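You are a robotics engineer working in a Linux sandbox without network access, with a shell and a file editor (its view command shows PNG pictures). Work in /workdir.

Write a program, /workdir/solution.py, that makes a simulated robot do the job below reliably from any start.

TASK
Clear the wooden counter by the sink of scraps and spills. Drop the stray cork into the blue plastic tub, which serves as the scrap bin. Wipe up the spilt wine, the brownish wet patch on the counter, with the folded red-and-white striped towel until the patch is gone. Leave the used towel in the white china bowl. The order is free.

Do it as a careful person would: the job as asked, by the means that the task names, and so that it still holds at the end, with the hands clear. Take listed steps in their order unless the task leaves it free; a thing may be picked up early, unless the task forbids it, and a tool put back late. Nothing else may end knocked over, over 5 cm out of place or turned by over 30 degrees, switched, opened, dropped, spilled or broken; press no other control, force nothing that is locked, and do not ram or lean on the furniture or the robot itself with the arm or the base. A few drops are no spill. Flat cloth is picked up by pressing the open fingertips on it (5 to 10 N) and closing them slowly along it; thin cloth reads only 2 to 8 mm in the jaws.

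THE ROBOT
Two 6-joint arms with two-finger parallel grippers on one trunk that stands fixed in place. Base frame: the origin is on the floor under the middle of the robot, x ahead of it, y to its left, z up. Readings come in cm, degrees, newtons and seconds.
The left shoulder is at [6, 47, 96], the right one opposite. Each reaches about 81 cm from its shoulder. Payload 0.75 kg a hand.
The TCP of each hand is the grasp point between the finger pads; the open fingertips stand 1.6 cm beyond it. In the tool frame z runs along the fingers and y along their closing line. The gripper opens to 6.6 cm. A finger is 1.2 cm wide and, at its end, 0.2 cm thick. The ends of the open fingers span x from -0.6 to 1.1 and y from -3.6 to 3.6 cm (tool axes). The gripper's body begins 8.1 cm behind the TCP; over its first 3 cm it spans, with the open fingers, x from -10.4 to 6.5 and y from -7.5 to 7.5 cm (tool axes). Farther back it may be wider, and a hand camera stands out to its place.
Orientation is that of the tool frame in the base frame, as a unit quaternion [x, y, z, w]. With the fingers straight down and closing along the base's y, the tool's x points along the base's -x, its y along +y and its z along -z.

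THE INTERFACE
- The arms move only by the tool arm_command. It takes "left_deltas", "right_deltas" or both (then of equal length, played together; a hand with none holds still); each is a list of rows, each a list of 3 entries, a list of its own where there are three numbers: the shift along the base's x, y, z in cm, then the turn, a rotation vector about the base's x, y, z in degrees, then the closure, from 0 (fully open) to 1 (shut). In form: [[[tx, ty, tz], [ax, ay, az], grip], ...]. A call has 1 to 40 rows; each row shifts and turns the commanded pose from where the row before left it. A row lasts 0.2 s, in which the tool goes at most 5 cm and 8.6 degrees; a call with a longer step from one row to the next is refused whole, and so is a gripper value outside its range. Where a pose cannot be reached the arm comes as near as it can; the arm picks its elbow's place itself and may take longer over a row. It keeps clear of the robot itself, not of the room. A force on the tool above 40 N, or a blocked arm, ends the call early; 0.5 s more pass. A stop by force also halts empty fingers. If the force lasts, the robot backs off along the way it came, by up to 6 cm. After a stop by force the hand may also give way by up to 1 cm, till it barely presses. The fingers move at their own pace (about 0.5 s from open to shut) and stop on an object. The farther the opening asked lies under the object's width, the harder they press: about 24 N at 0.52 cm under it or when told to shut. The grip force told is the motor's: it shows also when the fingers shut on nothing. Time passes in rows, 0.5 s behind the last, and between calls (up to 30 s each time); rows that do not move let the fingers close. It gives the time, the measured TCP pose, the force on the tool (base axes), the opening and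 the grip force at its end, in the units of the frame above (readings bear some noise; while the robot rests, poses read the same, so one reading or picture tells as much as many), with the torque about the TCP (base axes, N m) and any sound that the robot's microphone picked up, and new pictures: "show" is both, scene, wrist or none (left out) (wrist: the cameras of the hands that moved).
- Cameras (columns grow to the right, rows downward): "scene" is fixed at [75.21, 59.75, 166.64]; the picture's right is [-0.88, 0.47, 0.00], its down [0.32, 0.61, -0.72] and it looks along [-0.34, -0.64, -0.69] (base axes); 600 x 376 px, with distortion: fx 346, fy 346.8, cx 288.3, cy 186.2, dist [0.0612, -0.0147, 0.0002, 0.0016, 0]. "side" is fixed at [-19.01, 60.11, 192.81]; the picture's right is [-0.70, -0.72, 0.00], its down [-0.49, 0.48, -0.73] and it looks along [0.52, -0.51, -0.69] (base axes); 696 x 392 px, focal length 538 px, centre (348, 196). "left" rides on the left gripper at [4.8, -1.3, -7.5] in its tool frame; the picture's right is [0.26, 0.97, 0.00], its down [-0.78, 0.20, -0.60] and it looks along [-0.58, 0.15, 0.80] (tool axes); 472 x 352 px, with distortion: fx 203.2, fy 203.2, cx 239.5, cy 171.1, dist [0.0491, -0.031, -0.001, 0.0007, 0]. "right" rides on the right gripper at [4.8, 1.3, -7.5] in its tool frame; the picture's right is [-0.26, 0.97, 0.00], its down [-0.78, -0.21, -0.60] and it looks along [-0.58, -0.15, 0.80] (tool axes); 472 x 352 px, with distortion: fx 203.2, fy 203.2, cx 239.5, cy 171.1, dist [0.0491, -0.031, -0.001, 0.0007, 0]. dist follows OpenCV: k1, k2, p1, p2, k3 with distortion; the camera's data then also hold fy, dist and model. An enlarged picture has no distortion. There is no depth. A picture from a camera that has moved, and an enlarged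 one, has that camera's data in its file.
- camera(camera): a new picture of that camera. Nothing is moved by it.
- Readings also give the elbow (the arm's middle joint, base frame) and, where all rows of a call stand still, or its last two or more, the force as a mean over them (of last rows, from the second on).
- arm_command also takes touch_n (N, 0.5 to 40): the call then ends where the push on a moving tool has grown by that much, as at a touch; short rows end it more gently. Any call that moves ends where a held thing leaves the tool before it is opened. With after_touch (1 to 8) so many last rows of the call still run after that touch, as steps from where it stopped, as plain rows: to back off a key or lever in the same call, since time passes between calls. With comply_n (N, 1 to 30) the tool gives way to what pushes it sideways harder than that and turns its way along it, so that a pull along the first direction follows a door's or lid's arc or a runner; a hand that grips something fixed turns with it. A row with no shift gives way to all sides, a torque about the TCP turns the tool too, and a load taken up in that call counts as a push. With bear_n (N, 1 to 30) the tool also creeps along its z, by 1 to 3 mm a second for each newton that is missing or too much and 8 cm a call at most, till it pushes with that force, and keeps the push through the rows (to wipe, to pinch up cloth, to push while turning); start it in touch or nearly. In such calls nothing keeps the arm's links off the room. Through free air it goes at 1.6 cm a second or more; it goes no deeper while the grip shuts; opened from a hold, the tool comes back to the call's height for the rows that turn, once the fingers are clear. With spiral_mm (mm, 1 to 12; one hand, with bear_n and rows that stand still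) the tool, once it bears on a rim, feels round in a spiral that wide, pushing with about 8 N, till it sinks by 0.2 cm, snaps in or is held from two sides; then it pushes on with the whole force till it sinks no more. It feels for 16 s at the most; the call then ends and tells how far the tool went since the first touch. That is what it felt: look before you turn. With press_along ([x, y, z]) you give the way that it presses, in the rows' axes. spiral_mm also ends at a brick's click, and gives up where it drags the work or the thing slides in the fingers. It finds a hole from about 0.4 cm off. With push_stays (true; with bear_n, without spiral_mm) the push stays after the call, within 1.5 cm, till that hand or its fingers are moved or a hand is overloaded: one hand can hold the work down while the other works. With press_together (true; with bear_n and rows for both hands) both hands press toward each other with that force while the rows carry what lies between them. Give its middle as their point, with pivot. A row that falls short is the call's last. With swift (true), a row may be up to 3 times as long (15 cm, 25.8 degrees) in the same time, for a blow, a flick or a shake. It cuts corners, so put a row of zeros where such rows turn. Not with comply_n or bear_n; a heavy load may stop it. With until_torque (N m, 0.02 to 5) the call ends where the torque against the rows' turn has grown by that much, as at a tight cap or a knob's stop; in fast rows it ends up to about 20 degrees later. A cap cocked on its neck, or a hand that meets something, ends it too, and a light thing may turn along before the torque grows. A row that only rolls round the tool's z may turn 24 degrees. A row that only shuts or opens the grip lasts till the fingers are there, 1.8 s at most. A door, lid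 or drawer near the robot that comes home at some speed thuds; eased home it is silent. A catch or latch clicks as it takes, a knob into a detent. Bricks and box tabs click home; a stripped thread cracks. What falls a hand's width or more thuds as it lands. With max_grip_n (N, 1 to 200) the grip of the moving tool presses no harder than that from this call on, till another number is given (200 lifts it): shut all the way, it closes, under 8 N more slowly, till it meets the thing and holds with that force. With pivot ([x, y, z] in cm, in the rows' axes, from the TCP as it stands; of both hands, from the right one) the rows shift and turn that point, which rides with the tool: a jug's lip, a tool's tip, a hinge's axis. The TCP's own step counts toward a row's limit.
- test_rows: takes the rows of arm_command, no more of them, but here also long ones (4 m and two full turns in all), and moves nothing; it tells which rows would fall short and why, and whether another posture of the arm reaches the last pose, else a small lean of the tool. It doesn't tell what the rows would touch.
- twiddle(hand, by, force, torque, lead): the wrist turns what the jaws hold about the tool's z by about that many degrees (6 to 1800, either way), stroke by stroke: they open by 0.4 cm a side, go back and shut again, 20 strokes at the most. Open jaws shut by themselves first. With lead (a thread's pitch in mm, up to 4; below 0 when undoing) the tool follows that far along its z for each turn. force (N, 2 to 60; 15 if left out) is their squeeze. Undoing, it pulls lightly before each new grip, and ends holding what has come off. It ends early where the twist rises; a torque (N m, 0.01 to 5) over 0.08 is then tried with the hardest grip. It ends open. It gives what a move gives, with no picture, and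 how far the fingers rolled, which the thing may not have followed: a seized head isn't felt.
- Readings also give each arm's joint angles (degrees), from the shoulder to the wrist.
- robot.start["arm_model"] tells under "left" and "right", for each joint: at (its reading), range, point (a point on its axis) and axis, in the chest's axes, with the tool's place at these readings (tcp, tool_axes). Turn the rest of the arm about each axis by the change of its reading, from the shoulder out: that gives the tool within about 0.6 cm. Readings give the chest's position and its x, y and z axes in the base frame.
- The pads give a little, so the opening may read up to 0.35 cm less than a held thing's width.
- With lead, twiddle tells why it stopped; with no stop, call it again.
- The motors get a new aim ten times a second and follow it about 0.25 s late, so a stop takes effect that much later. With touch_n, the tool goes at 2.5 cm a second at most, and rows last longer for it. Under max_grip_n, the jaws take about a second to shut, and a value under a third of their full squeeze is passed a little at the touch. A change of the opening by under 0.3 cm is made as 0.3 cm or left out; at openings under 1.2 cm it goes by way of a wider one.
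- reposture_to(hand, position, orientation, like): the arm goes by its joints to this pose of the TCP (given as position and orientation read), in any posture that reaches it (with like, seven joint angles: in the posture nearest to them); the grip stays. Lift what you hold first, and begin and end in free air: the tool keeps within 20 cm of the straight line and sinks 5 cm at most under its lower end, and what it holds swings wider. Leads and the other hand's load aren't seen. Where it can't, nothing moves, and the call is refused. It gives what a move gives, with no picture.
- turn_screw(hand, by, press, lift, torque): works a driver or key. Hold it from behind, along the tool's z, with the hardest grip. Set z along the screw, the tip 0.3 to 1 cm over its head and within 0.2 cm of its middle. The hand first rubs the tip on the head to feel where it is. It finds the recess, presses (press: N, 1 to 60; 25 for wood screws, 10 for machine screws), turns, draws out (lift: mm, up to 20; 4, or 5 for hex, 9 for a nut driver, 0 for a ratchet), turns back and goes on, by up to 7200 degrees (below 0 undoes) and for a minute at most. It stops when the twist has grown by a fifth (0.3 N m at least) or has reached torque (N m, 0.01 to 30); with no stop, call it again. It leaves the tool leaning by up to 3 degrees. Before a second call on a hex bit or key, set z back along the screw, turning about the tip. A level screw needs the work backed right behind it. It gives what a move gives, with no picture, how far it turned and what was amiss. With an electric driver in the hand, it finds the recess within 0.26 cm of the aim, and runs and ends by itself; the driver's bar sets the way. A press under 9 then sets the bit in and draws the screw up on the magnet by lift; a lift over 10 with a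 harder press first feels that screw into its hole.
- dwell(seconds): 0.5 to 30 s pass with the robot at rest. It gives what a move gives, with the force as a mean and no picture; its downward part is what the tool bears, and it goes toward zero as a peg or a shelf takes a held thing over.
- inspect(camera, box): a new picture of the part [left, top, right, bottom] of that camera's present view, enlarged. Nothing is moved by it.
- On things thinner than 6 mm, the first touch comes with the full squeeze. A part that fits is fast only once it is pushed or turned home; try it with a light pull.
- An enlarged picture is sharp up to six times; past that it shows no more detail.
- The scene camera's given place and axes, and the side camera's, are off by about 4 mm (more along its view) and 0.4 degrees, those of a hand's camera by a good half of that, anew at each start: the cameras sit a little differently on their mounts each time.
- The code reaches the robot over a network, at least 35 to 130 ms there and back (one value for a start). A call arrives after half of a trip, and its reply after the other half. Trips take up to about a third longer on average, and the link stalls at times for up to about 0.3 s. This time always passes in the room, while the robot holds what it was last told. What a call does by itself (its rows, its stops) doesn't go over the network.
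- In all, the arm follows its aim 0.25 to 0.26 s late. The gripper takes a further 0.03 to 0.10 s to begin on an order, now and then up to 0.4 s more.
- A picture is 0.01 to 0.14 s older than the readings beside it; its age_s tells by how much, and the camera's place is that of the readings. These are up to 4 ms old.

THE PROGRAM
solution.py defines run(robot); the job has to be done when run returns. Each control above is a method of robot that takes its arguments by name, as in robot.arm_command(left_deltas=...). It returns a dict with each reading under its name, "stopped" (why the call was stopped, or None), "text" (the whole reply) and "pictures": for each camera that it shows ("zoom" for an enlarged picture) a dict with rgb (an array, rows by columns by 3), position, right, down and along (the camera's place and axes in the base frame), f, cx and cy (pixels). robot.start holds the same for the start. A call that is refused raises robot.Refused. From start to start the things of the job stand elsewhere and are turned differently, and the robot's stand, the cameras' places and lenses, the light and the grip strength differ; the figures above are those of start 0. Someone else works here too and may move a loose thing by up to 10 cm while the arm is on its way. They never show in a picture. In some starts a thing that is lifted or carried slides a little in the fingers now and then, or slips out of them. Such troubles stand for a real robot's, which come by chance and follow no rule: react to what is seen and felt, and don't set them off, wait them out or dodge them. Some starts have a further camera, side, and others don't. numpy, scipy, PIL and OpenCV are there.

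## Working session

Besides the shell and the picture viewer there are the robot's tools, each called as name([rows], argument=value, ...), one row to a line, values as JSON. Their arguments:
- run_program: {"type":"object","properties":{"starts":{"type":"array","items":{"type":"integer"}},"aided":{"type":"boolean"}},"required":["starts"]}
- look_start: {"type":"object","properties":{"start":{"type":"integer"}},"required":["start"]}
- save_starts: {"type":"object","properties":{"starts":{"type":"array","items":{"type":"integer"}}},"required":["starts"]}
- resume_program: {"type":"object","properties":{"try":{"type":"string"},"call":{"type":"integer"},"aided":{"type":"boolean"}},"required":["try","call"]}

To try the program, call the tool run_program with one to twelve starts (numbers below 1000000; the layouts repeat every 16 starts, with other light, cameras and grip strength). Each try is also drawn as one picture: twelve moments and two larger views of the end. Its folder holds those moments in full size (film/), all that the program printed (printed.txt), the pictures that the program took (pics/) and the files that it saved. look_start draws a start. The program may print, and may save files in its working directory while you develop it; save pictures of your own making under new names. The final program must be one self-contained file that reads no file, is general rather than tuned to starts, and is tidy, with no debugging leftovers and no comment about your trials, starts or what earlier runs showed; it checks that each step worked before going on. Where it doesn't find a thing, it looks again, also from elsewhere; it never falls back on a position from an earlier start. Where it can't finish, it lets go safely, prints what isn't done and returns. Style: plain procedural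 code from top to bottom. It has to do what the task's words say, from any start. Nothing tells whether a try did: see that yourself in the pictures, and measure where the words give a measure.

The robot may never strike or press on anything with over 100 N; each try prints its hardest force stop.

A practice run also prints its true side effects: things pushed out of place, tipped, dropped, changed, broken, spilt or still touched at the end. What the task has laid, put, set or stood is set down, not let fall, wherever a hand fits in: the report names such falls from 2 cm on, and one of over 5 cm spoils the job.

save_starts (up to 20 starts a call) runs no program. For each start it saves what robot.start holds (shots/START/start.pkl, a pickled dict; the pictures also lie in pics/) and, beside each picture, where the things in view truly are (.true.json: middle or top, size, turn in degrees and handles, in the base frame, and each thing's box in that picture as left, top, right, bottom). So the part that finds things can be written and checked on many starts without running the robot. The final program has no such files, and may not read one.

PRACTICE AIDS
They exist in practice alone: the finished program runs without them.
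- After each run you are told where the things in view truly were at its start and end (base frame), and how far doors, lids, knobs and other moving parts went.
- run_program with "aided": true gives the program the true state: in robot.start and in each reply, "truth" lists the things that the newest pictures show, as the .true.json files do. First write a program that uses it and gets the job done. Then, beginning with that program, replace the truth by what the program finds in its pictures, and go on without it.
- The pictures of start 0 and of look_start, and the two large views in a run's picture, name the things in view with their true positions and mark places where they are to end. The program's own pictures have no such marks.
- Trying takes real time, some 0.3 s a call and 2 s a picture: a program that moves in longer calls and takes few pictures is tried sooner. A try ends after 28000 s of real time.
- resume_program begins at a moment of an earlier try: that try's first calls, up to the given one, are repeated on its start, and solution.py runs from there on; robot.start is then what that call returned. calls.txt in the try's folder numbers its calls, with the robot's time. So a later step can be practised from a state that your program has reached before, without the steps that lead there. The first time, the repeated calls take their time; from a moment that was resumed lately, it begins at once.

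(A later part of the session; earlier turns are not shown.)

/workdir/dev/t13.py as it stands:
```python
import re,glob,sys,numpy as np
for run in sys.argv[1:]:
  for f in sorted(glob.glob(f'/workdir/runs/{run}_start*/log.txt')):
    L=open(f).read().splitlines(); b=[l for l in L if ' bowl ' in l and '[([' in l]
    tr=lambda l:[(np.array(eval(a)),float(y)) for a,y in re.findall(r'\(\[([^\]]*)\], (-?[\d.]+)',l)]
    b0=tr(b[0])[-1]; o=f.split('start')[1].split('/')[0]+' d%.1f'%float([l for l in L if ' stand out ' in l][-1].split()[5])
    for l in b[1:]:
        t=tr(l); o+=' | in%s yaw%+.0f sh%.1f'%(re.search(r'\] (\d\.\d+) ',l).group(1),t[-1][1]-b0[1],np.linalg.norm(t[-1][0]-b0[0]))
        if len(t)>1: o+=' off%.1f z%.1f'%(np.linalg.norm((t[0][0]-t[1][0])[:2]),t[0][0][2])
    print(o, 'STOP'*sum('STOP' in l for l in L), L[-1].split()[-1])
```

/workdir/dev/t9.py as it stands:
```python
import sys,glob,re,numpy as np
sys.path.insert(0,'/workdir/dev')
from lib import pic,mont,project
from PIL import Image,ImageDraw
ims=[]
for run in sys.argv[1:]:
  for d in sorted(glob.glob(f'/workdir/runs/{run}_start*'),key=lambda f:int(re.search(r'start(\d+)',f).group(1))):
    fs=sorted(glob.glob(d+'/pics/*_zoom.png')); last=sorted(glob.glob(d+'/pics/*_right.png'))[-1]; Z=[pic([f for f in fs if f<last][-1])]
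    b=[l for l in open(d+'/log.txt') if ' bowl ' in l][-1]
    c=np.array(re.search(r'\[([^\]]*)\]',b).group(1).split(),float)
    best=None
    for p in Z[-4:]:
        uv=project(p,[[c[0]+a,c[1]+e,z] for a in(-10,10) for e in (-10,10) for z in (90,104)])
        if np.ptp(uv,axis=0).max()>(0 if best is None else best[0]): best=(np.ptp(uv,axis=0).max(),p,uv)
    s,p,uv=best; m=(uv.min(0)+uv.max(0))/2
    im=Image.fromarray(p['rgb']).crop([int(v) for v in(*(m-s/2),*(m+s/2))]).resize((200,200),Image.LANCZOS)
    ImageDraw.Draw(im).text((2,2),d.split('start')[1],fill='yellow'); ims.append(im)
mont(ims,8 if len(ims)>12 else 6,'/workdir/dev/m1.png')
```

```bash
cd /workdir && python3 dev/t13.py 041; python3 dev/t9.py 041
```

```text
2015 d21.8 | in1.0 yaw+0 sh0.0 off1.0 z96.7 | in0.99 yaw+0 sh0.1 off2.3 z95.8  True
2016 d19.6 | in0.98 yaw+0 sh0.0 off3.5 z95.2 | in1.0 yaw+0 sh0.0 off3.3 z95.4  True
2021 d19.7 | in0.82 yaw+0 sh0.0 off4.9 z96.8 | in1.0 yaw+0 sh0.0 off2.0 z96.2  True
2022 d19.6 | in0.99 yaw-7 sh0.7 off1.9 z96.1 | in0.99 yaw-7 sh0.7 off1.9 z96.0  True
2023 d21.2 | in1.0 yaw+0 sh0.0 off1.6 z96.5 | in0.96 yaw+0 sh0.0 off2.5 z95.9  True
2024 d18.8 | in0.93 yaw+0 sh0.0 off5.1 z96.4 | in1.0 yaw+11 sh0.5 off2.2 z97.0  True
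2025 d18.1 | in1.0 yaw+0 sh0.0 off2.1 z96.8 | in1.0 yaw+1 sh0.1 off1.4 z96.0  True
2027 d19.8 | in1.0 yaw-1 sh0.1 off2.4 z95.1 | in1.0 yaw-1 sh0.1 off1.8 z95.0  True
2033 d21.0 | in0.99 yaw+0 sh0.0 off2.0 z95.1 | in1.0 yaw+2 sh0.1 off2.0 z96.0  True
2036 d16.8 | in0.87 yaw+0 sh0.0 off2.9 z96.7 | in0.86 yaw+0 sh0.0 off2.1 z97.2 | in1.0 yaw+0 sh0.0 off0.4 z96.3  True
2042 d21.1 | in0.89 yaw+0 sh0.0 off1.9 z95.3 | in0.91 yaw+1 sh0.2 off2.2 z96.1 | in0.87 yaw+1 sh0.3 off2.4 z95.8  True
2044 d21.3 | in1.0 yaw+0 sh0.0 off1.9 z97.0 | in1.0 yaw+0 sh0.0 off1.9 z97.0  True
```

View /workdir/dev/m1.png

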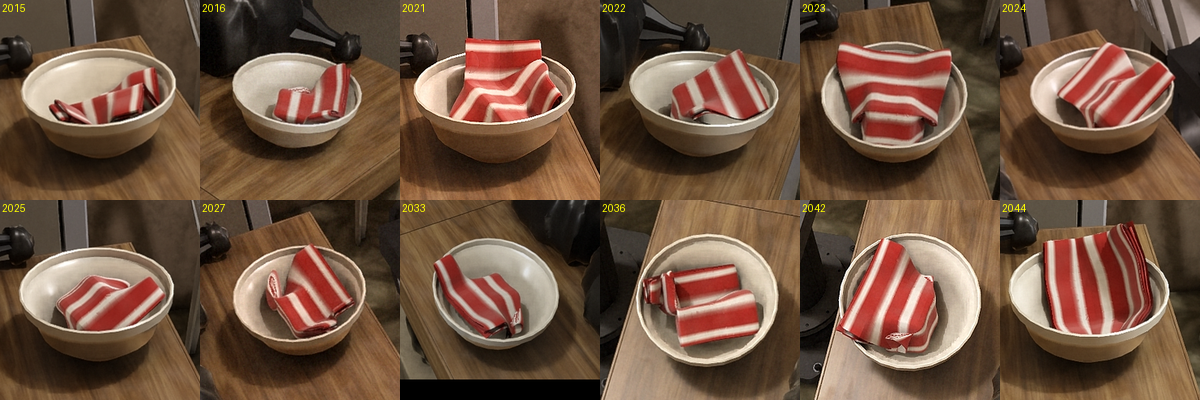

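```bash
cd /workdir && cat dev/see.py dev/act.py | grep -v '#DBG' > solution.py && python3 - <<'E'
import ast,re,builtins
src=open('solution.py').read(); t=ast.parse(src)
names={n.id for n in ast.walk(t) if isinstance(n,ast.Name) and isinstance(n.ctx,ast.Load)}
defs=[n.name for n in t.body if isinstance(n,ast.FunctionDef)]+[x.id for n in t.body if isinstance(n,ast.Assign) for y in n.targets for x in ast.walk(y) if isinstance(x,ast.Name)]
print('unused',[d for d in defs if d not in names])
for f in t.body:
    if isinstance(f,ast.FunctionDef):
        st={n.id for n in ast.walk(f) if isinstance(n,ast.Name) and isinstance(n.ctx,ast.Store)}|{a.arg for a in f.args.args}
        ld={n.id for n in ast.walk(f) if isinstance(n,ast.Name) and isinstance(n.ctx,ast.Load)}
        if st-ld-{'_'}: print(f.name,'unused locals',st-ld-{'_'})
stored={n.id for n in ast.walk(t) if isinstance(n,ast.Name) and isinstance(n.ctx,ast.Store)}|{a.arg for a in ast.walk(t) if isinstance(a,ast.arg)}|{n.name for n in ast.walk(t) if isinstance(n,ast.FunctionDef)}
print('undefined',names-stored-set(dir(builtins))-{'np','cv2','ndimage','stats','Rotation','refusal'})
print('lines',src.count('\n'),'long',[i+1 for i,l in enumerate(src.splitlines()) if len(l)>120], re.findall(r'truth|open\(|log\(|DBG',src))
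E
python3 -c "import solution"; sed -n 1,30p solution.py; sed -n '/^def lay_in_bowl/,$p' solution.py
```

```text
unused ['run']
is_blue unused locals {'g'}
take_towel unused locals {'width'}
undefined set()
lines 765 long [163] ['log(', 'log(', 'log(']
import cv2
import numpy as np
from scipy import ndimage, stats
from scipy.spatial.transform import Rotation

# Lengths are in cm, angles in degrees, places in the base frame. An area is (x0, x1, y0, y1).
TOP = 90.0
FRONT = 29.5
COUNTER = (26.0, 82.0, -54.0, 44.0)
BACK = (56.0, 86.0, -2.0, 36.0)
BOWL_SIDE = (23.0, 60.0, -52.0, 20.0)
SINK_SIDE = (27.0, 72.0, -16.0, 42.0)
CORK_HEIGHT = 2.6
TUB = ((0.0, 4.3), (8.0, 5.4))
BOWL_RADIUS, BOWL_HEIGHT = 9.4, 8.5
TOWEL_SIDE, TOWEL_THICK = 16.1, 1.7
SHOULDER = {"left": np.array([6.0, 47.0, 96.0]), "right": np.array([6.0, -47.0, 96.0])}
PARK = {"left": np.array([3.0, 26.0, 104.0]), "right": np.array([3.0, -26.0, 104.0])}
DOWN = Rotation.from_quat([0, 1, 0, 0])
UP = np.array([0.0, 0.0, 1.0])
TIP = 1.6
CAMERA_OUT = 165.0
TUCKED = 0.95

now = {}
closure = {"left": 0.0, "right": 0.0}


# ---------------------------------------------------------------- pictures

def lay_in_bowl(robot, bowl, error):
    """Lift the towel till it hangs free, let its lower edge into the bowl and lay it back against the near side."""
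    hand = "right"
    y = place_of(hand)[1]
    move(robot, hand, np.array([FRONT + 11, y, TOP + 16]), across_front(30), 2.0)
    place = np.array([FRONT + 13, (y + bowl[1]) / 2 + 6, TOP + 30])
    move(robot, hand, place, reaching(hand, place, 0, -90), 2.0)
    for out, height, lean in ((1.5, 30, 0), (1.5, 30, 0), (1.5, 23, 0), (-2, 20, 20), (-4.5, 16.5, 38)):
        if not holds(hand):
            return
        if height == 30:
            bowl = locate_bowl(robot, bowl)
        place = np.array([*(bowl + error), TOP + height]) + out * outward(hand, bowl)
        if not move(robot, hand, place, reaching(hand, place, lean, -90), 2.0 if height == 30 else 1.2, 1.2):
            break
    grip(robot, hand, 0.6, 0.45, 0.3, 0.3)
    move(robot, hand, place_of(hand) + 4 * UP - 5 * turn_of(hand).apply(UP), stride=1.5)


def tuck_in(robot, bowl, cloth):
    """Stroke what hangs out back over the rim with the shut fingers, and press the towel down in the bowl."""
    hand = "right"
    closure[hand] = 1.0
    side = np.array([*cloth.mean(0), 0])
    side /= np.linalg.norm(side)
    inner, outer = np.percentile(cloth @ side[:2], [3, 98])
    route = [(np.clip(inner + 3, 1.5, 5), 15)]
    if share_inside(cloth) < TUCKED:
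        route = [(min(outer + 3, 19 - 6 * max(side[0], 0)), 9), (12, 11.5), (9, 12.3), (route[0][0], 12.3)]
    route = [np.array([*bowl, TOP + height]) + out * side for out, height in route]
    travel(robot, hand, np.array([*route[0][:2], TOP + 20]), reaching(hand, route[0]))
    for place in route:
        if not move(robot, hand, place, reaching(hand, place), 1.2, 0.6):
            return
    for _ in range(5):
        before = place_of(hand)[2]
        send(robot, hand, rest(6), bear_n=8, press_along=[0, 0, -1])
        if place_of(hand)[2] > before - 0.25 or place_of(hand)[2] < TOP + 7.5:
            break
    if inner > -1 and share_inside(cloth) < 0.6:
        send(robot, hand, [(-0.5 * side, np.zeros(3))] * 8, bear_n=5, press_along=[0, 0, -1])


def stow_towel(robot):
    """Lay the towel in the bowl and tuck it in; True once it has been seen to lie inside."""
    bowl, tucks = None, 0
    for _ in range(14):
        bowl = locate_bowl(robot, bowl)
        if bowl is None:
            return False
        seen, cloth = look_into_bowl(robot, bowl)
        if share_inside(cloth) < 0.2:
            park(robot, "right")
            towel, tucks = locate_towel(robot, bowl), 0
            if towel is None:
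                return False
            if fetch_towel(robot, towel, bowl):
                lay_in_bowl(robot, bowl, 0.8 * (seen - bowl))
        elif tucks == 3 or (tucks and share_inside(cloth) >= (TUCKED if tucks == 1 else 0.8)):
            return share_inside(cloth) >= 0.7
        else:
            tuck_in(robot, (bowl + seen) / 2, cloth)
            tucks += 1
        withdraw(robot, "right")
    return False


# ---------------------------------------------------------------- the job

def run(robot):
    now.update(robot.start)
    jobs = ((bin_cork, "the cork is not in the tub"), (wipe_patch, "the wine is not wiped up"),
            (stow_towel, "the towel is not in the bowl"))
    for hand in PARK:
        park(robot, hand)
    for job, missing in jobs:
        try:
            done = job(robot)
        except robot.Refused as refusal:
            print("Refused:", refusal)
            done = False
        if not done:
            print("Not done:", missing)
        for hand in PARK:
            withdraw(robot, hand)
```

```bash
cd /workdir && grep -n '#DBG' dev/see.py dev/act.py && awk 'length>120 {print FILENAME": "FNR": "length}' solution.py
```

```text
dev/see.py:27:np.set_printoptions(precision=1, suppress=True, linewidth=200)  #DBG
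dev/see.py:28:def log(*a): print(f"{now.get('t', 0):6.1f}", *a, file=open("log.txt", "a"))  #DBG
dev/see.py:29:def tw(): return [(t["centre"], t["yaw"], t["foot_top_z"]) for t in now.get("truth", []) if "towel" in t["name"]]  #DBG
dev/see.py:180:    peaks = np.argwhere((score == ndimage.maximum_filter(score, int(4 / cell))) & (score > 0.02))  #DBG
dev/see.py:181:    find_cork.all = sorted(((score[tuple(p)], xy[tuple(p)]) for p in peaks), key=lambda pair: -pair[0])[:3]  #DBG
dev/see.py:182:    log("cork", [(round(float(a), 2), q.round(1).tolist()) for a, q in find_cork.all])  #DBG
dev/see.py:230:    log("edge", len(edge), round(slope, 3), round(slope * y + offset, 1), (np.abs(edge[:, 0] - slope * edge[:, 1] - offset) < 0.4).mean().round(2))  #DBG
dev/act.py:37:            log("STOP", hand, now["t"], place_of(hand), now["stopped"][:150])  #DBG
dev/act.py:92:        log("touch", hand, place_of(hand), now[hand + "_ft_force"])  #DBG
dev/act.py:189:        log("aim", cork, place_of(hand))  #DBG
dev/act.py:195:    wrist(robot, hand)  #DBG
dev/act.py:196:    log("shut", grip(robot, hand, 0.2, 0.4, 0.55, 0.7, 1.0, 1.0), place_of(hand))  #DBG
dev/act.py:210:    log("in tub", tan.sum() / scale ** 2)  #DBG
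dev/act.py:226:    log("tub", tub, seen, place_of(hand), now["left_width"])  #DBG
dev/act.py:233:        log("release", place_of(hand), now["left_width"])  #DBG
dev/act.py:285:            log("drag", spot, place_of(hand), now[hand + "_ft_force"], tw())  #DBG
dev/act.py:297:    log("towel", towel and (towel["middle"], int(cv2.contourArea(towel["outline"]))), tw())  #DBG
dev/act.py:349:        log("wet left", len(wet) * 0.04)  #DBG
dev/act.py:379:        log("stand out", margin, rear, depth, goal, rear - goal, tw())  #DBG
dev/act.py:411:    wrist(robot, hand)  #DBG
dev/act.py:422:    log("felt", top, front)  #DBG
dev/act.py:426:    wrist(robot, hand)  #DBG
dev/act.py:428:    wrist(robot, hand)  #DBG
dev/act.py:431:    log("grip", width, tips(hand), tw())  #DBG
dev/act.py:432:    wrist(robot, hand)  #DBG
dev/act.py:490:    log("release", place_of(hand), now["right_width"], tw())  #DBG
dev/act.py:491:    enlarged(robot, "scene", around(bowl, 14), 12)  #DBG
dev/act.py:511:        log("tuck", place_of(hand), tw())  #DBG
dev/act.py:517:    log("tuck", place_of(hand), tw())  #DBG
dev/act.py:520:        log("tuck", place_of(hand), tw())  #DBG
dev/act.py:531:        log("bowl", bowl, seen, round(share_inside(cloth), 2), tw(), [(t["centre"], t["yaw"]) for t in now.get("truth", []) if "bowl" in t["name"]])  #DBG
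dev/act.py:566:        log("job", job.__name__, done)  #DBG
dev/act.py:567:    for camera in fixed_cameras(robot): enlarged(robot, camera, (28, 80, -48, 36))  #DBG
solution.py: 163: 121
```

```bash
cd /workdir && cat dev/see.py
```

```text
import cv2
import numpy as np
from scipy import ndimage, stats
from scipy.spatial.transform import Rotation

# Lengths are in cm, angles in degrees, places in the base frame. An area is (x0, x1, y0, y1).
TOP = 90.0
FRONT = 29.5
COUNTER = (26.0, 82.0, -54.0, 44.0)
BACK = (56.0, 86.0, -2.0, 36.0)
BOWL_SIDE = (23.0, 60.0, -52.0, 20.0)
SINK_SIDE = (27.0, 72.0, -16.0, 42.0)
CORK_HEIGHT = 2.6
TUB = ((0.0, 4.3), (8.0, 5.4))
BOWL_RADIUS, BOWL_HEIGHT = 9.4, 8.5
TOWEL_SIDE, TOWEL_THICK = 16.1, 1.7
SHOULDER = {"left": np.array([6.0, 47.0, 96.0]), "right": np.array([6.0, -47.0, 96.0])}
PARK = {"left": np.array([3.0, 26.0, 104.0]), "right": np.array([3.0, -26.0, 104.0])}
DOWN = Rotation.from_quat([0, 1, 0, 0])
UP = np.array([0.0, 0.0, 1.0])
TIP = 1.6
CAMERA_OUT = 165.0
TUCKED = 0.95

now = {}
closure = {"left": 0.0, "right": 0.0}
np.set_printoptions(precision=1, suppress=True, linewidth=200)  #DBG
def log(*a): print(f"{now.get('t', 0):6.1f}", *a, file=open("log.txt", "a"))  #DBG
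def tw(): return [(t["centre"], t["yaw"], t["foot_top_z"]) for t in now.get("truth", []) if "towel" in t["name"]]  #DBG


# ---------------------------------------------------------------- pictures

def project(pic, points):
    """Pixel coordinates of points in the base frame."""
    d = np.asarray(points, float) - pic["position"]
    depth = np.maximum(d @ pic["along"], 1e-3)
    x = np.clip(d @ pic["right"] / depth, -1.8, 1.8)
    y = np.clip(d @ pic["down"] / depth, -1.4, 1.4)
    if pic.get("dist") is not None:
        k1, k2, p1, p2, k3 = pic["dist"]
        r2 = np.minimum(x * x + y * y, 2.5)
        gain = 1 + k1 * r2 + k2 * r2 ** 2 + k3 * r2 ** 3
        x, y = (x * gain + 2 * p1 * x * y + p2 * (r2 + 2 * x * x),
                y * gain + p1 * (r2 + 2 * y * y) + 2 * p2 * x * y)
    return np.stack([pic["cx"] + pic["f"] * x - 0.5, pic["cy"] + pic.get("fy", pic["f"]) * y - 0.5], -1)


def top_view(pic, z, area, cell):
    """The picture laid onto the level plane z: its red, green and blue, and each cell's (x, y). Unseen cells are 0."""
    xy = np.stack(np.meshgrid(np.arange(area[0], area[1], cell), np.arange(area[2], area[3], cell), indexing="ij"), -1)
    uv = project(pic, np.dstack([xy, np.full(xy.shape[:2], z)])).astype(np.float32)
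    smooth = cv2.GaussianBlur(pic["rgb"].astype(np.float32), (0, 0), 0.8) + 1
    view = cv2.remap(smooth, uv[..., 0], uv[..., 1], cv2.INTER_LINEAR)
    height, width = smooth.shape[:2]
    view[(uv[..., 0] < 0) | (uv[..., 1] < 0) | (uv[..., 0] > width - 1) | (uv[..., 1] > height - 1)] = 0
    return view[..., 0], view[..., 1], view[..., 2], xy


def around(place, reach):
    return place[0] - reach, place[0] + reach, place[1] - reach, place[1] + reach


def disc(radius):
    n = int(np.ceil(radius))
    return (np.hypot(*np.mgrid[-n:n + 1, -n:n + 1]) <= radius).astype(np.uint8)


def disc_mean(image, radius):
    kernel = disc(radius).astype(np.float32)
    return cv2.filter2D(image.astype(np.float32), -1, kernel / kernel.sum(), borderType=cv2.BORDER_REPLICATE)


def ring(image, radius, count):
    """The image's values at count points on a circle round every cell."""
    return np.stack([ndimage.shift(image, (radius * np.cos(a), radius * np.sin(a)), order=0, mode="nearest")
                     for a in np.linspace(0, 2 * np.pi, count, endpoint=False)])


def largest(mask):
    labels, count = ndimage.label(mask)
    return labels == 1 + np.argmax(np.bincount(labels.ravel())[1:]) if count else labels > 0


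def is_red(r, g, b):
    return (r - g > 0.45 * r + 4) & (g - b < 0.2 * (r - b))


def is_wood(r, g, b):
    return (g - b > 0.25 * (r - b)) & (g - b < 0.88 * (r - b)) & (r - b > 0.1 * r + 4)


def is_blue(r, g, b):
    return b - r > 0.17 * (b + r) + 3


def fit_outline(pic, score, shape, place, free_height=False):
    """Shift an upright round thing until its outline gathers the most score; gives the middle of its foot."""
    turn = np.linspace(0, 2 * np.pi, 28, endpoint=False)
    model = np.concatenate([np.c_[r * np.cos(turn), r * np.sin(turn), np.full(len(turn), z)] for z, r in shape])
    score = score.astype(np.float32)

    def gathered(p):
        hull = cv2.convexHull(np.round(project(pic, model + p) * 16).astype(np.int32))
        mask = cv2.fillConvexPoly(np.zeros(score.shape, np.uint8), hull, 255, cv2.LINE_AA, 4)
        return float(np.vdot(score, mask.astype(np.float32)))

    place = np.array(place, float)
    sight = place - pic["position"]
    ways = [np.array([1.0, 0, 0]), np.array([0, 1.0, 0])] + ([sight / np.linalg.norm(sight)] if free_height else [])
    best = gathered(place)
    for step in (0.8, 0.4, 0.2, 0.1):
        for _ in range(8):
            value, trial = max(((gathered(p), p) for p in (place + s * step * w for w in ways for s in (1, -1))),
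                               key=lambda pair: pair[0])
            if value <= best:
                break
            best, place = value, trial
    return place


# ---------------------------------------------------------------- finding things

def find_towel(pic, area=COUNTER, z=TOP + TOWEL_THICK / 2):
    """The striped towel: its middle, its outline and its cells, all as (x, y) at the height z."""
    cell = 0.15
    r, g, b, xy = top_view(pic, z, area, cell)
    red = cv2.morphologyEx(is_red(r, g, b).astype(np.uint8), cv2.MORPH_OPEN, disc(2))
    near = largest(cv2.dilate(red, disc(2.0 / cell)))
    if (red * near).sum() * cell ** 2 < 12:
        return None
    pink = (g - b < 0.27 * (r - b)) & (r - g > 0.2 * r + 4)
    cloth = cv2.morphologyEx((pink & near).astype(np.uint8), cv2.MORPH_OPEN, np.ones((2, 2), np.uint8)) > 0
    outline = cv2.convexHull(xy[cloth].astype(np.float32))[:, 0]
    return {"middle": np.array(cv2.minAreaRect(outline)[0]), "outline": outline, "cells": xy[cloth]}


def find_tub(pic, area=COUNTER, held=None):
    """The middle of the blue tub's foot. From a hand, which hides what lies behind `held`, its height is fitted too."""
    cell = 0.3
    r, g, b, xy = top_view(pic, TOP + 4.5, area, cell)
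    blue = largest(cv2.morphologyEx(is_blue(r, g, b).astype(np.uint8), cv2.MORPH_OPEN, disc(0.6 / cell)))
    if blue.sum() * cell ** 2 < 40:
        return None
    r, g, b = cv2.split(cv2.GaussianBlur(pic["rgb"].astype(np.float32), (0, 0), 1.0))
    score = np.where(is_blue(r, g, b), 1.0, np.where(r - b > 0.2 * (r + b) + 3, -1.0, -0.1))
    if held is not None:
        scale = pic["f"] / np.linalg.norm(held - pic["position"])
        cv2.circle(score, [int(v) for v in project(pic, held)], int(2.2 * scale), 0.0, -1)
    return fit_outline(pic, score, TUB, [*xy[blue].mean(0), TOP], held is not None)


def find_bowl(pic, area=COUNTER):
    """The middle (x, y) of the white bowl's rim: a circle that is paler inside than outside nearly all round."""
    cell = 0.25
    r, g, b, xy = top_view(pic, TOP + BOWL_HEIGHT, area, cell)
    pale = cv2.GaussianBlur(np.log(np.minimum(np.minimum(r, g), b) + 8), (0, 0), 1)
    step = ring(pale, (BOWL_RADIUS - 0.7) / cell, 36) - ring(pale, (BOWL_RADIUS + 0.9) / cell, 36)
    step[ring(r, (BOWL_RADIUS + 1.3) / cell, 36) == 0] = 0
    score = cv2.GaussianBlur(np.clip(step, -0.2, 0.6).mean(0), (0, 0), 1.5)
    best = np.unravel_index(np.argmax(score), score.shape)
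    return xy[best] if score[best] > 0.28 else None


def find_cork(pic, area=COUNTER, least=0.2):
    """The middle (x, y) of the cork's top: the cork-sized spot that is most strongly more tan than the wood round it."""
    cell = 0.15
    r, g, b, xy = top_view(pic, TOP + CORK_HEIGHT - 0.2, area, cell)
    wood = is_wood(r, g, b)
    if wood.sum() * cell ** 2 < 20:
        return None
    tan = np.log(np.maximum(r - b, 0) + 10)
    usual = np.median(tan[wood])
    spot = disc_mean(np.where(wood & (r - b > 0.3 * r), tan, usual - 0.3), 1.15 / cell)
    ground = np.sort(ring(disc_mean(np.where(wood, tan, usual), 0.6 / cell), 2.7 / cell, 12), axis=0)[-5:-1].mean(0)
    score = spot - np.maximum(ground, usual - 0.1)
    score[(xy[..., 0] < FRONT - 1) | (disc_mean(is_red(r, g, b), 1.8 / cell) > 0.1)] = 0
    score[ring(disc_mean(wood, 0.6 / cell), 2.7 / cell, 12).mean(0) < 0.35] = 0
    best = np.unravel_index(np.argmax(score), score.shape)
    peaks = np.argwhere((score == ndimage.maximum_filter(score, int(4 / cell))) & (score > 0.02))  #DBG
    find_cork.all = sorted(((score[tuple(p)], xy[tuple(p)]) for p in peaks), key=lambda pair: -pair[0])[:3]  #DBG
    log("cork", [(round(float(a), 2), q.round(1).tolist()) for a, q in find_cork.all])  #DBG
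    return xy[best] if score[best] > least else None


def wetness(pic, area):
    """How much more olive than the wood round it each cell of the counter is, and each cell's (x, y)."""
    cell = 0.2
    r, g, b, xy = top_view(pic, TOP, area, cell)
    r, g, b = (cv2.GaussianBlur(c, (0, 0), 1.3) for c in (r, g, b))
    wood = cv2.erode((is_wood(r, g, b) & (xy[..., 0] > FRONT)).astype(np.uint8), disc(2)) > 0
    if not wood.any():
        return np.zeros(wood.shape), xy
    olive = np.log((g + 3) / (b + 3))
    coarse = np.where(wood, olive, np.median(olive[wood]))[::5, ::5]
    ground = cv2.resize(ndimage.median_filter(coarse, 21, mode="reflect"), olive.shape[::-1])
    return np.where(wood, olive - ground, 0), xy


def find_patch(pic, area=COUNTER):
    """The wet patch: its cells (x, y) and how strongly it stands out."""
    wet, xy = wetness(pic, area)
    level = disc_mean(np.minimum(wet, 0.5), 15)
    best = np.unravel_index(np.argmax(level), level.shape)
    labels = ndimage.label(cv2.morphologyEx((wet > level[best] / 2).astype(np.uint8), cv2.MORPH_OPEN, disc(3)))[0]
    if level[best] < 0.12 or not labels[best]:
        return None
    return {"cells": xy[labels == labels[best]], "level": level[best]}


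def find_flat_towel(pic, area):
    """The towel, but only where as much of it shows as when it lies flat in plain view."""
    towel = find_towel(pic, area)
    return towel if towel and cv2.contourArea(towel["outline"]) > 0.9 * TOWEL_SIDE ** 2 else None


def find_margin(pic, area):
    """How far behind the counter's front the towel begins, in a picture from above."""
    towel = find_towel(pic, area)
    if towel is None:
        return None
    cell, y = 0.1, towel["middle"][1]
    r, g, b, xy = top_view(pic, TOP, (FRONT - 6, FRONT + 6, y - 18, y + 18), cell)
    rise = ndimage.gaussian_filter(np.clip((r - g) / (r + g + 10), 0, 0.2), (3, 5), order=(1, 0)) / cell
    rise[cv2.dilate((is_red(r, g, b) | (r == 0)).astype(np.uint8), disc(1.2 / cell)) > 0] = 0
    edge = xy[rise.argmax(0), np.arange(rise.shape[1])][rise.max(0) > 0.03]
    if len(edge) * cell < 8:
        return None
    slope, offset = stats.siegelslopes(edge[:, 0], edge[:, 1])
    log("edge", len(edge), round(slope, 3), round(slope * y + offset, 1), (np.abs(edge[:, 0] - slope * edge[:, 1] - offset) < 0.4).mean().round(2))  #DBG
    return np.min(towel["outline"][:, 0] - slope * towel["outline"][:, 1] - offset)
```

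```bash
cd /workdir && cat -n dev/act.py | sed -n 1,300p
```

```text
     1	
     2	
     3	# ---------------------------------------------------------------- moving
     4	
     5	def place_of(hand):
     6	    return np.array(now[hand + "_position"], float)
     7	
     8	
     9	def turn_of(hand):
    10	    return Rotation.from_quat(now[hand + "_orientation"])
    11	
    12	
    13	def outward(hand, place):
    14	    """The level unit vector from the hand's shoulder to a place."""
    15	    way = np.array([place[0], place[1], SHOULDER[hand][2]]) - SHOULDER[hand]
    16	    return way / np.linalg.norm(way)
    17	
    18	
    19	def reaching(hand, place, least=0.0, roll=0.0):
    20	    """Fingers down, but leaning outward by at least so much, and enough to keep the elbow bent."""
    21	    way = outward(hand, place)
    22	    for lean in range(int(least), 71):
    23	        fingers = way * np.sin(np.radians(lean)) - UP * np.cos(np.radians(lean))
    24	        if np.linalg.norm(place - 20 * fingers - SHOULDER[hand]) <= 53:
    25	            break
    26	    heading = np.degrees(np.arctan2(way[1], way[0]))
    27	    return (Rotation.from_euler("ZY", [heading, -lean], degrees=True) * DOWN
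    28	            * Rotation.from_euler("z", roll, degrees=True))
    29	
    30	
    31	def send(robot, hand, steps, **options):
    32	    """Play (shift, turn) steps with the hand's present closure; False where the robot stopped them."""
    33	    rows = [[[float(v) for v in shift], [float(v) for v in turn], closure[hand]] for shift, turn in steps]
    34	    for first in range(0, len(rows), 40):
    35	        now.update(robot.arm_command(**{hand + "_deltas": rows[first:first + 40]}, **options))
    36	        if now["stopped"]:
    37	            log("STOP", hand, now["t"], place_of(hand), now["stopped"][:150])  #DBG
    38	            return False
    39	    return True
    40	
    41	
    42	def holds(hand):
    43	    return closure[hand] == 1.0 and now[hand + "_width"] > 0.6
    44	
    45	
    46	def rest(count):
    47	    return [(np.zeros(3), np.zeros(3))] * count
    48	
    49	
    50	def steps_to(hand, place, turn, stride):
    51	    shift = np.asarray(place, float) - place_of(hand)
    52	    spin = (turn * turn_of(hand).inv()).as_rotvec(degrees=True)
    53	    count = int(max(np.linalg.norm(shift) / stride, np.linalg.norm(spin) / 8)) + 1
    54	    return [(shift / count, spin / count)] * count
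    55	
    56	
    57	def move(robot, hand, place, turn=None, stride=3.0, within=None):
    58	    """Go straight to a pose. The soft joints leave the hand off it, so with `within` the rest is made up as read."""
    59	    turn = turn or turn_of(hand)
    60	    steps = steps_to(hand, place, turn, stride)
    61	    if within is None:
    62	        return send(robot, hand, steps)
    63	    if not send(robot, hand, steps[:max(1, len(steps) * 3 // 4)]):
    64	        return False
    65	    for _ in range(4):
    66	        if np.linalg.norm(place - place_of(hand)) <= within:
    67	            break
    68	        if not send(robot, hand, steps_to(hand, place, turn, min(stride, 1.5))):
    69	            return False
    70	    return True
    71	
    72	
    73	def rise(robot, hand, z):
    74	    if place_of(hand)[2] < z - 1:
    75	        move(robot, hand, [*place_of(hand)[:2], z], stride=2.0, within=1.5)
    76	
    77	
    78	def grip(robot, hand, *closures):
    79	    """Go through these closures; gives the opening."""
    80	    rows = [[[0, 0, 0], [0, 0, 0], value] for value in closures]
    81	    closure[hand] = closures[-1]
    82	    now.update(robot.arm_command(**{hand + "_deltas": rows}))
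    83	    return now[hand + "_width"]
    84	
    85	
    86	def touch(robot, hand, way=-UP, force=3, rows=10):
    87	    """Creep along a way until the hand bears on something lightly, and stays there."""
    88	    for _ in range(8):
    89	        before = place_of(hand)
    90	        if not send(robot, hand, rest(rows), bear_n=force, press_along=[float(v) for v in way]):
    91	            return False
    92	        log("touch", hand, place_of(hand), now[hand + "_ft_force"])  #DBG
    93	        if (place_of(hand) - before) @ way < 0.15 and np.dot(now[hand + "_ft_force"], way) < 0:
    94	            return True
    95	        rows = 6
    96	    return False
    97	
    98	
    99	def travel(robot, hand, place, turn, within=None):
   100	    """Move in free air; a long roll of the wrist goes by way of its middle, as the joint cannot turn full circle."""
   101	    rolls = [(reaching(hand, p).inv() * t).as_euler("xyz", degrees=True)[2]
   102	             for p, t in ((place_of(hand), turn_of(hand)), (place, turn))]
   103	    rolls = [roll + 360 if roll < -150 else roll for roll in rolls]
   104	    if abs(rolls[0] - rolls[1]) > 100:
   105	        middle = (place_of(hand) + place) / 2
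   106	        middle[2] = max(place_of(hand)[2], place[2])
   107	        move(robot, hand, middle, reaching(hand, middle, 10, np.mean(rolls)), 4.0)
   108	    return move(robot, hand, place, turn, 4.0, within) or move(robot, hand, place, turn, 1.5, within)
   109	
   110	
   111	def park(robot, hand):
   112	    """Take the hand up and back over the robot's own stand, out of the cameras' way."""
   113	    if np.linalg.norm(place_of(hand) - PARK[hand]) > 5:
   114	        rise(robot, hand, TOP + 19)
   115	        travel(robot, hand, PARK[hand], reaching(hand, PARK[hand]))
   116	
   117	
   118	def withdraw(robot, hand):
   119	    """Set down what the hand still holds, open it, back it out from beside the counter and park it."""
   120	    if holds(hand):
   121	        if place_of(hand)[0] > FRONT:
   122	            touch(robot, hand)
   123	        grip(robot, hand, 0.5, 0.0, 0.0)
   124	    if place_of(hand)[2] < TOP + 2 and place_of(hand)[0] < FRONT + 1:
   125	        move(robot, hand, np.array([FRONT - 10, *place_of(hand)[1:]]), stride=1.5)
   126	    park(robot, hand)
   127	
   128	
   129	# ---------------------------------------------------------------- looking
   130	
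   131	def wrist(robot, hand):
   132	    return robot.camera(camera=hand)["pictures"][hand]
   133	
   134	
   135	def enlarged(robot, camera, area, height=4.0):
   136	    """An enlarged picture of an area of the counter from a fixed camera, or None where it is out of view."""
   137	    pic = robot.start["pictures"][camera]
   138	    corners = project(pic, [[x, y, z] for x in area[:2] for y in area[2:] for z in (TOP, TOP + height)])
   139	    low, high = (np.clip(c, 0, pic["rgb"].shape[1::-1]).astype(int) for c in (corners.min(0), corners.max(0) + 1))
   140	    if (high - low).min() < 20:
   141	        return None
   142	    return robot.inspect(camera=camera, box=[int(v) for v in (*low, *high)])["pictures"]["zoom"]
   143	
   144	
   145	def fixed_cameras(robot):
   146	    return [name for name in ("scene", "side") if name in robot.start["pictures"]]
   147	
   148	
   149	def glance(robot, finder, area, height=4.0):
   150	    """What the finder makes of the area in the first fixed camera that shows it."""
   151	    for camera in fixed_cameras(robot):
   152	        pic = enlarged(robot, camera, area, height)
   153	        found = None if pic is None else finder(pic, area)
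   154	        if found is not None:
   155	            return found
   156	    return None
   157	
   158	
   159	def search(robot, finder, area, height=4.0):
   160	    """Look for a thing with the fixed cameras, in its likely area first; then with each hand from over the counter."""
   161	    for where in (area, COUNTER):
   162	        found = glance(robot, finder, where, height)
   163	        if found is not None:
   164	            return found
   165	    for hand, y in (("left", 28), ("left", 6), ("right", -8), ("right", -30)):
   166	        spot = np.array([40.0, y, TOP + 27])
   167	        travel(robot, hand, spot, reaching(hand, spot))
   168	        found = finder(wrist(robot, hand), area)
   169	        park(robot, hand)
   170	        if found is not None:
   171	            return found
   172	    return None
   173	
   174	
   175	# ---------------------------------------------------------------- the cork
   176	
   177	def pick_cork(robot, cork):
   178	    """Steer the left hand onto the cork by its own camera, and lift it; True where it holds it."""
   179	    hand = "left"
   180	    grip(robot, hand, 0.0)
   181	    turn = reaching(hand, np.array([*cork, TOP + 2.5]), 22, CAMERA_OUT)
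   182	    travel(robot, hand, np.array([*cork, TOP + 16]), turn)
   183	    for height, reach in ((11.0, 12.0), (6.5, 5.0), (None, 4.0)):
   184	        seen = find_cork(wrist(robot, hand), around(cork, reach), 0.15)
   185	        if seen is None:
   186	            return False
   187	        cork = seen
   188	        turn = reaching(hand, np.array([*cork, TOP + 2.5]), 22, CAMERA_OUT)
   189	        log("aim", cork, place_of(hand))  #DBG
   190	        if height:
   191	            move(robot, hand, np.array([*cork, TOP + height]), turn, 2.0, 0.5)
   192	    if not move(robot, hand, np.array([*cork, TOP + 3.6]), turn, 1.5, 0.4):
   193	        return False
   194	    touch(robot, hand, rows=6)
   195	    wrist(robot, hand)  #DBG
   196	    log("shut", grip(robot, hand, 0.2, 0.4, 0.55, 0.7, 1.0, 1.0), place_of(hand))  #DBG
   197	    rise(robot, hand, TOP + 8)
   198	    return holds(hand)
   199	
   200	
   201	def cork_in_tub(pic, tub):
   202	    """Whether a tan spot of about a cork's size lies within the blue of the tub."""
   203	    r, g, b = cv2.split(cv2.GaussianBlur(pic["rgb"].astype(np.float32), (0, 0), 1.0))
   204	    blue = is_blue(r, g, b).astype(np.uint8)
   205	    if blue.sum() < 200:
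   206	        return False
   207	    inside = cv2.fillConvexPoly(np.zeros_like(blue), cv2.convexHull(cv2.findNonZero(blue)), 1)
   208	    tan = largest((cv2.erode(inside, disc(5)) > 0) & is_wood(r, g, b) & (r - b > 0.3 * r + 5))
   209	    scale = pic["f"] / np.linalg.norm(tub + 2 * UP - pic["position"])
   210	    log("in tub", tan.sum() / scale ** 2)  #DBG
   211	    return tan.sum() / scale ** 2 > 1.5
   212	
   213	
   214	def over_tub(tub, back, height):
   215	    """A pose of the left hand so far short of the tub's middle and so high over its rim."""
   216	    place = tub - back * outward("left", tub) + (TUB[1][0] + height) * UP
   217	    return place, reaching("left", place, 40, CAMERA_OUT)
   218	
   219	
   220	def drop_cork(robot, tub):
   221	    """Go to the tub, aim by the hand's camera, let the cork go just over the rim if it is held, and look in."""
   222	    hand = "left"
   223	    rise(robot, hand, TOP + 13)
   224	    travel(robot, hand, *over_tub(tub, 12, 6), within=1.0)
   225	    seen = find_tub(wrist(robot, hand), around(tub, 18), place_of(hand))
   226	    log("tub", tub, seen, place_of(hand), now["left_width"])  #DBG
   227	    if seen is None:
   228	        return False
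   229	    tub = np.array([seen[0], seen[1], np.clip(seen[2], TOP - 0.5, TOP + 2)])
   230	    if holds(hand):
   231	        move(robot, hand, *over_tub(tub, 1.5, 5), 2.0, 1.0)
   232	        move(robot, hand, *over_tub(tub, 1.0, 3.2), 1.0, 0.8)
   233	        log("release", place_of(hand), now["left_width"])  #DBG
   234	    grip(robot, hand, 0.4, 0.2, 0.0, 0.0)
   235	    move(robot, hand, *over_tub(tub, 2.5, 6.5), 2.0, 1.5)
   236	    inside = cork_in_tub(wrist(robot, hand), tub)
   237	    move(robot, hand, *over_tub(tub, 16, 10))
   238	    return inside
   239	
   240	
   241	def bin_cork(robot):
   242	    """Put the cork into the tub; True once it has been seen there."""
   243	    for _ in range(6):
   244	        tub = search(robot, find_tub, BACK, 9)
   245	        if tub is None:
   246	            return False
   247	        cork = search(robot, find_cork, SINK_SIDE)
   248	        if cork is None or np.linalg.norm(cork - tub[:2]) < TUB[1][1] + 1:
   249	            return drop_cork(robot, tub)
   250	        if pick_cork(robot, cork) and drop_cork(robot, tub):
   251	            return True
   252	        withdraw(robot, "left")
   253	    return False
   254	
   255	
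   256	# ---------------------------------------------------------------- sliding the towel
   257	
   258	def on_tip(hand, spot, z):
   259	    """The pose that has the fingertips at (x, y) and the TCP at the height z."""
   260	    turn = reaching(hand, np.array([*spot, TOP + 3]), 25 if hand == "left" else 0)
   261	    return np.array([*(spot - TIP * turn.apply(UP)[:2]), z]), turn
   262	
   263	
   264	def has_moved(robot, towel):
   265	    """Whether what shows of the towel lies outside the outline that it had."""
   266	    seen = glance(robot, find_towel, around(towel["middle"], 22))
   267	    if seen is None:
   268	        return False
   269	    beyond = [cv2.pointPolygonTest(towel["outline"], (float(x), float(y)), True) < -1.5 for x, y in seen["cells"][::20]]
   270	    return np.mean(beyond) > 0.1
   271	
   272	
   273	def slide(robot, hand, towel, route):
   274	    """Press the shut fingertips on the towel's middle and draw it along the route; False where that broke off."""
   275	    closure[hand] = 1.0
   276	    travel(robot, hand, *on_tip(hand, towel["middle"], TOP + 15))
   277	    move(robot, hand, *on_tip(hand, towel["middle"], TOP + 5), 2.5, 0.6)
   278	    going = touch(robot, hand, force=7, rows=6) and not has_moved(robot, towel)
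   279	    if going:
   280	        start = place_of(hand)[:2] + TIP * turn_of(hand).apply(UP)[:2]
   281	        route = np.array(route) + start - towel["middle"]
   282	        for spot in [*route, route[-1]]:
   283	            steps = steps_to(hand, *on_tip(hand, spot, place_of(hand)[2]), 0.45)
   284	            going = going and send(robot, hand, steps, bear_n=7, press_along=[0, 0, -1])
   285	            log("drag", spot, place_of(hand), now[hand + "_ft_force"], tw())  #DBG
   286	    send(robot, hand, [(UP, np.zeros(3))] * 4)
   287	    park(robot, hand)
   288	    return going
   289	
   290	
   291	def locate_towel(robot, bowl):
   292	    """The towel on the counter. Its middle is where it gets pressed, so that is kept a hand's width from the bowl."""
   293	    towel = search(robot, find_flat_towel, BOWL_SIDE) or search(robot, find_towel, COUNTER)
   294	    if towel is not None and bowl is not None:
   295	        away = towel["middle"] - bowl
   296	        towel["middle"] = bowl + away * max(1, (BOWL_RADIUS + 7) / np.linalg.norm(away))
   297	    log("towel", towel and (towel["middle"], int(cv2.contourArea(towel["outline"]))), tw())  #DBG
   298	    return towel
   299	
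   300	
```

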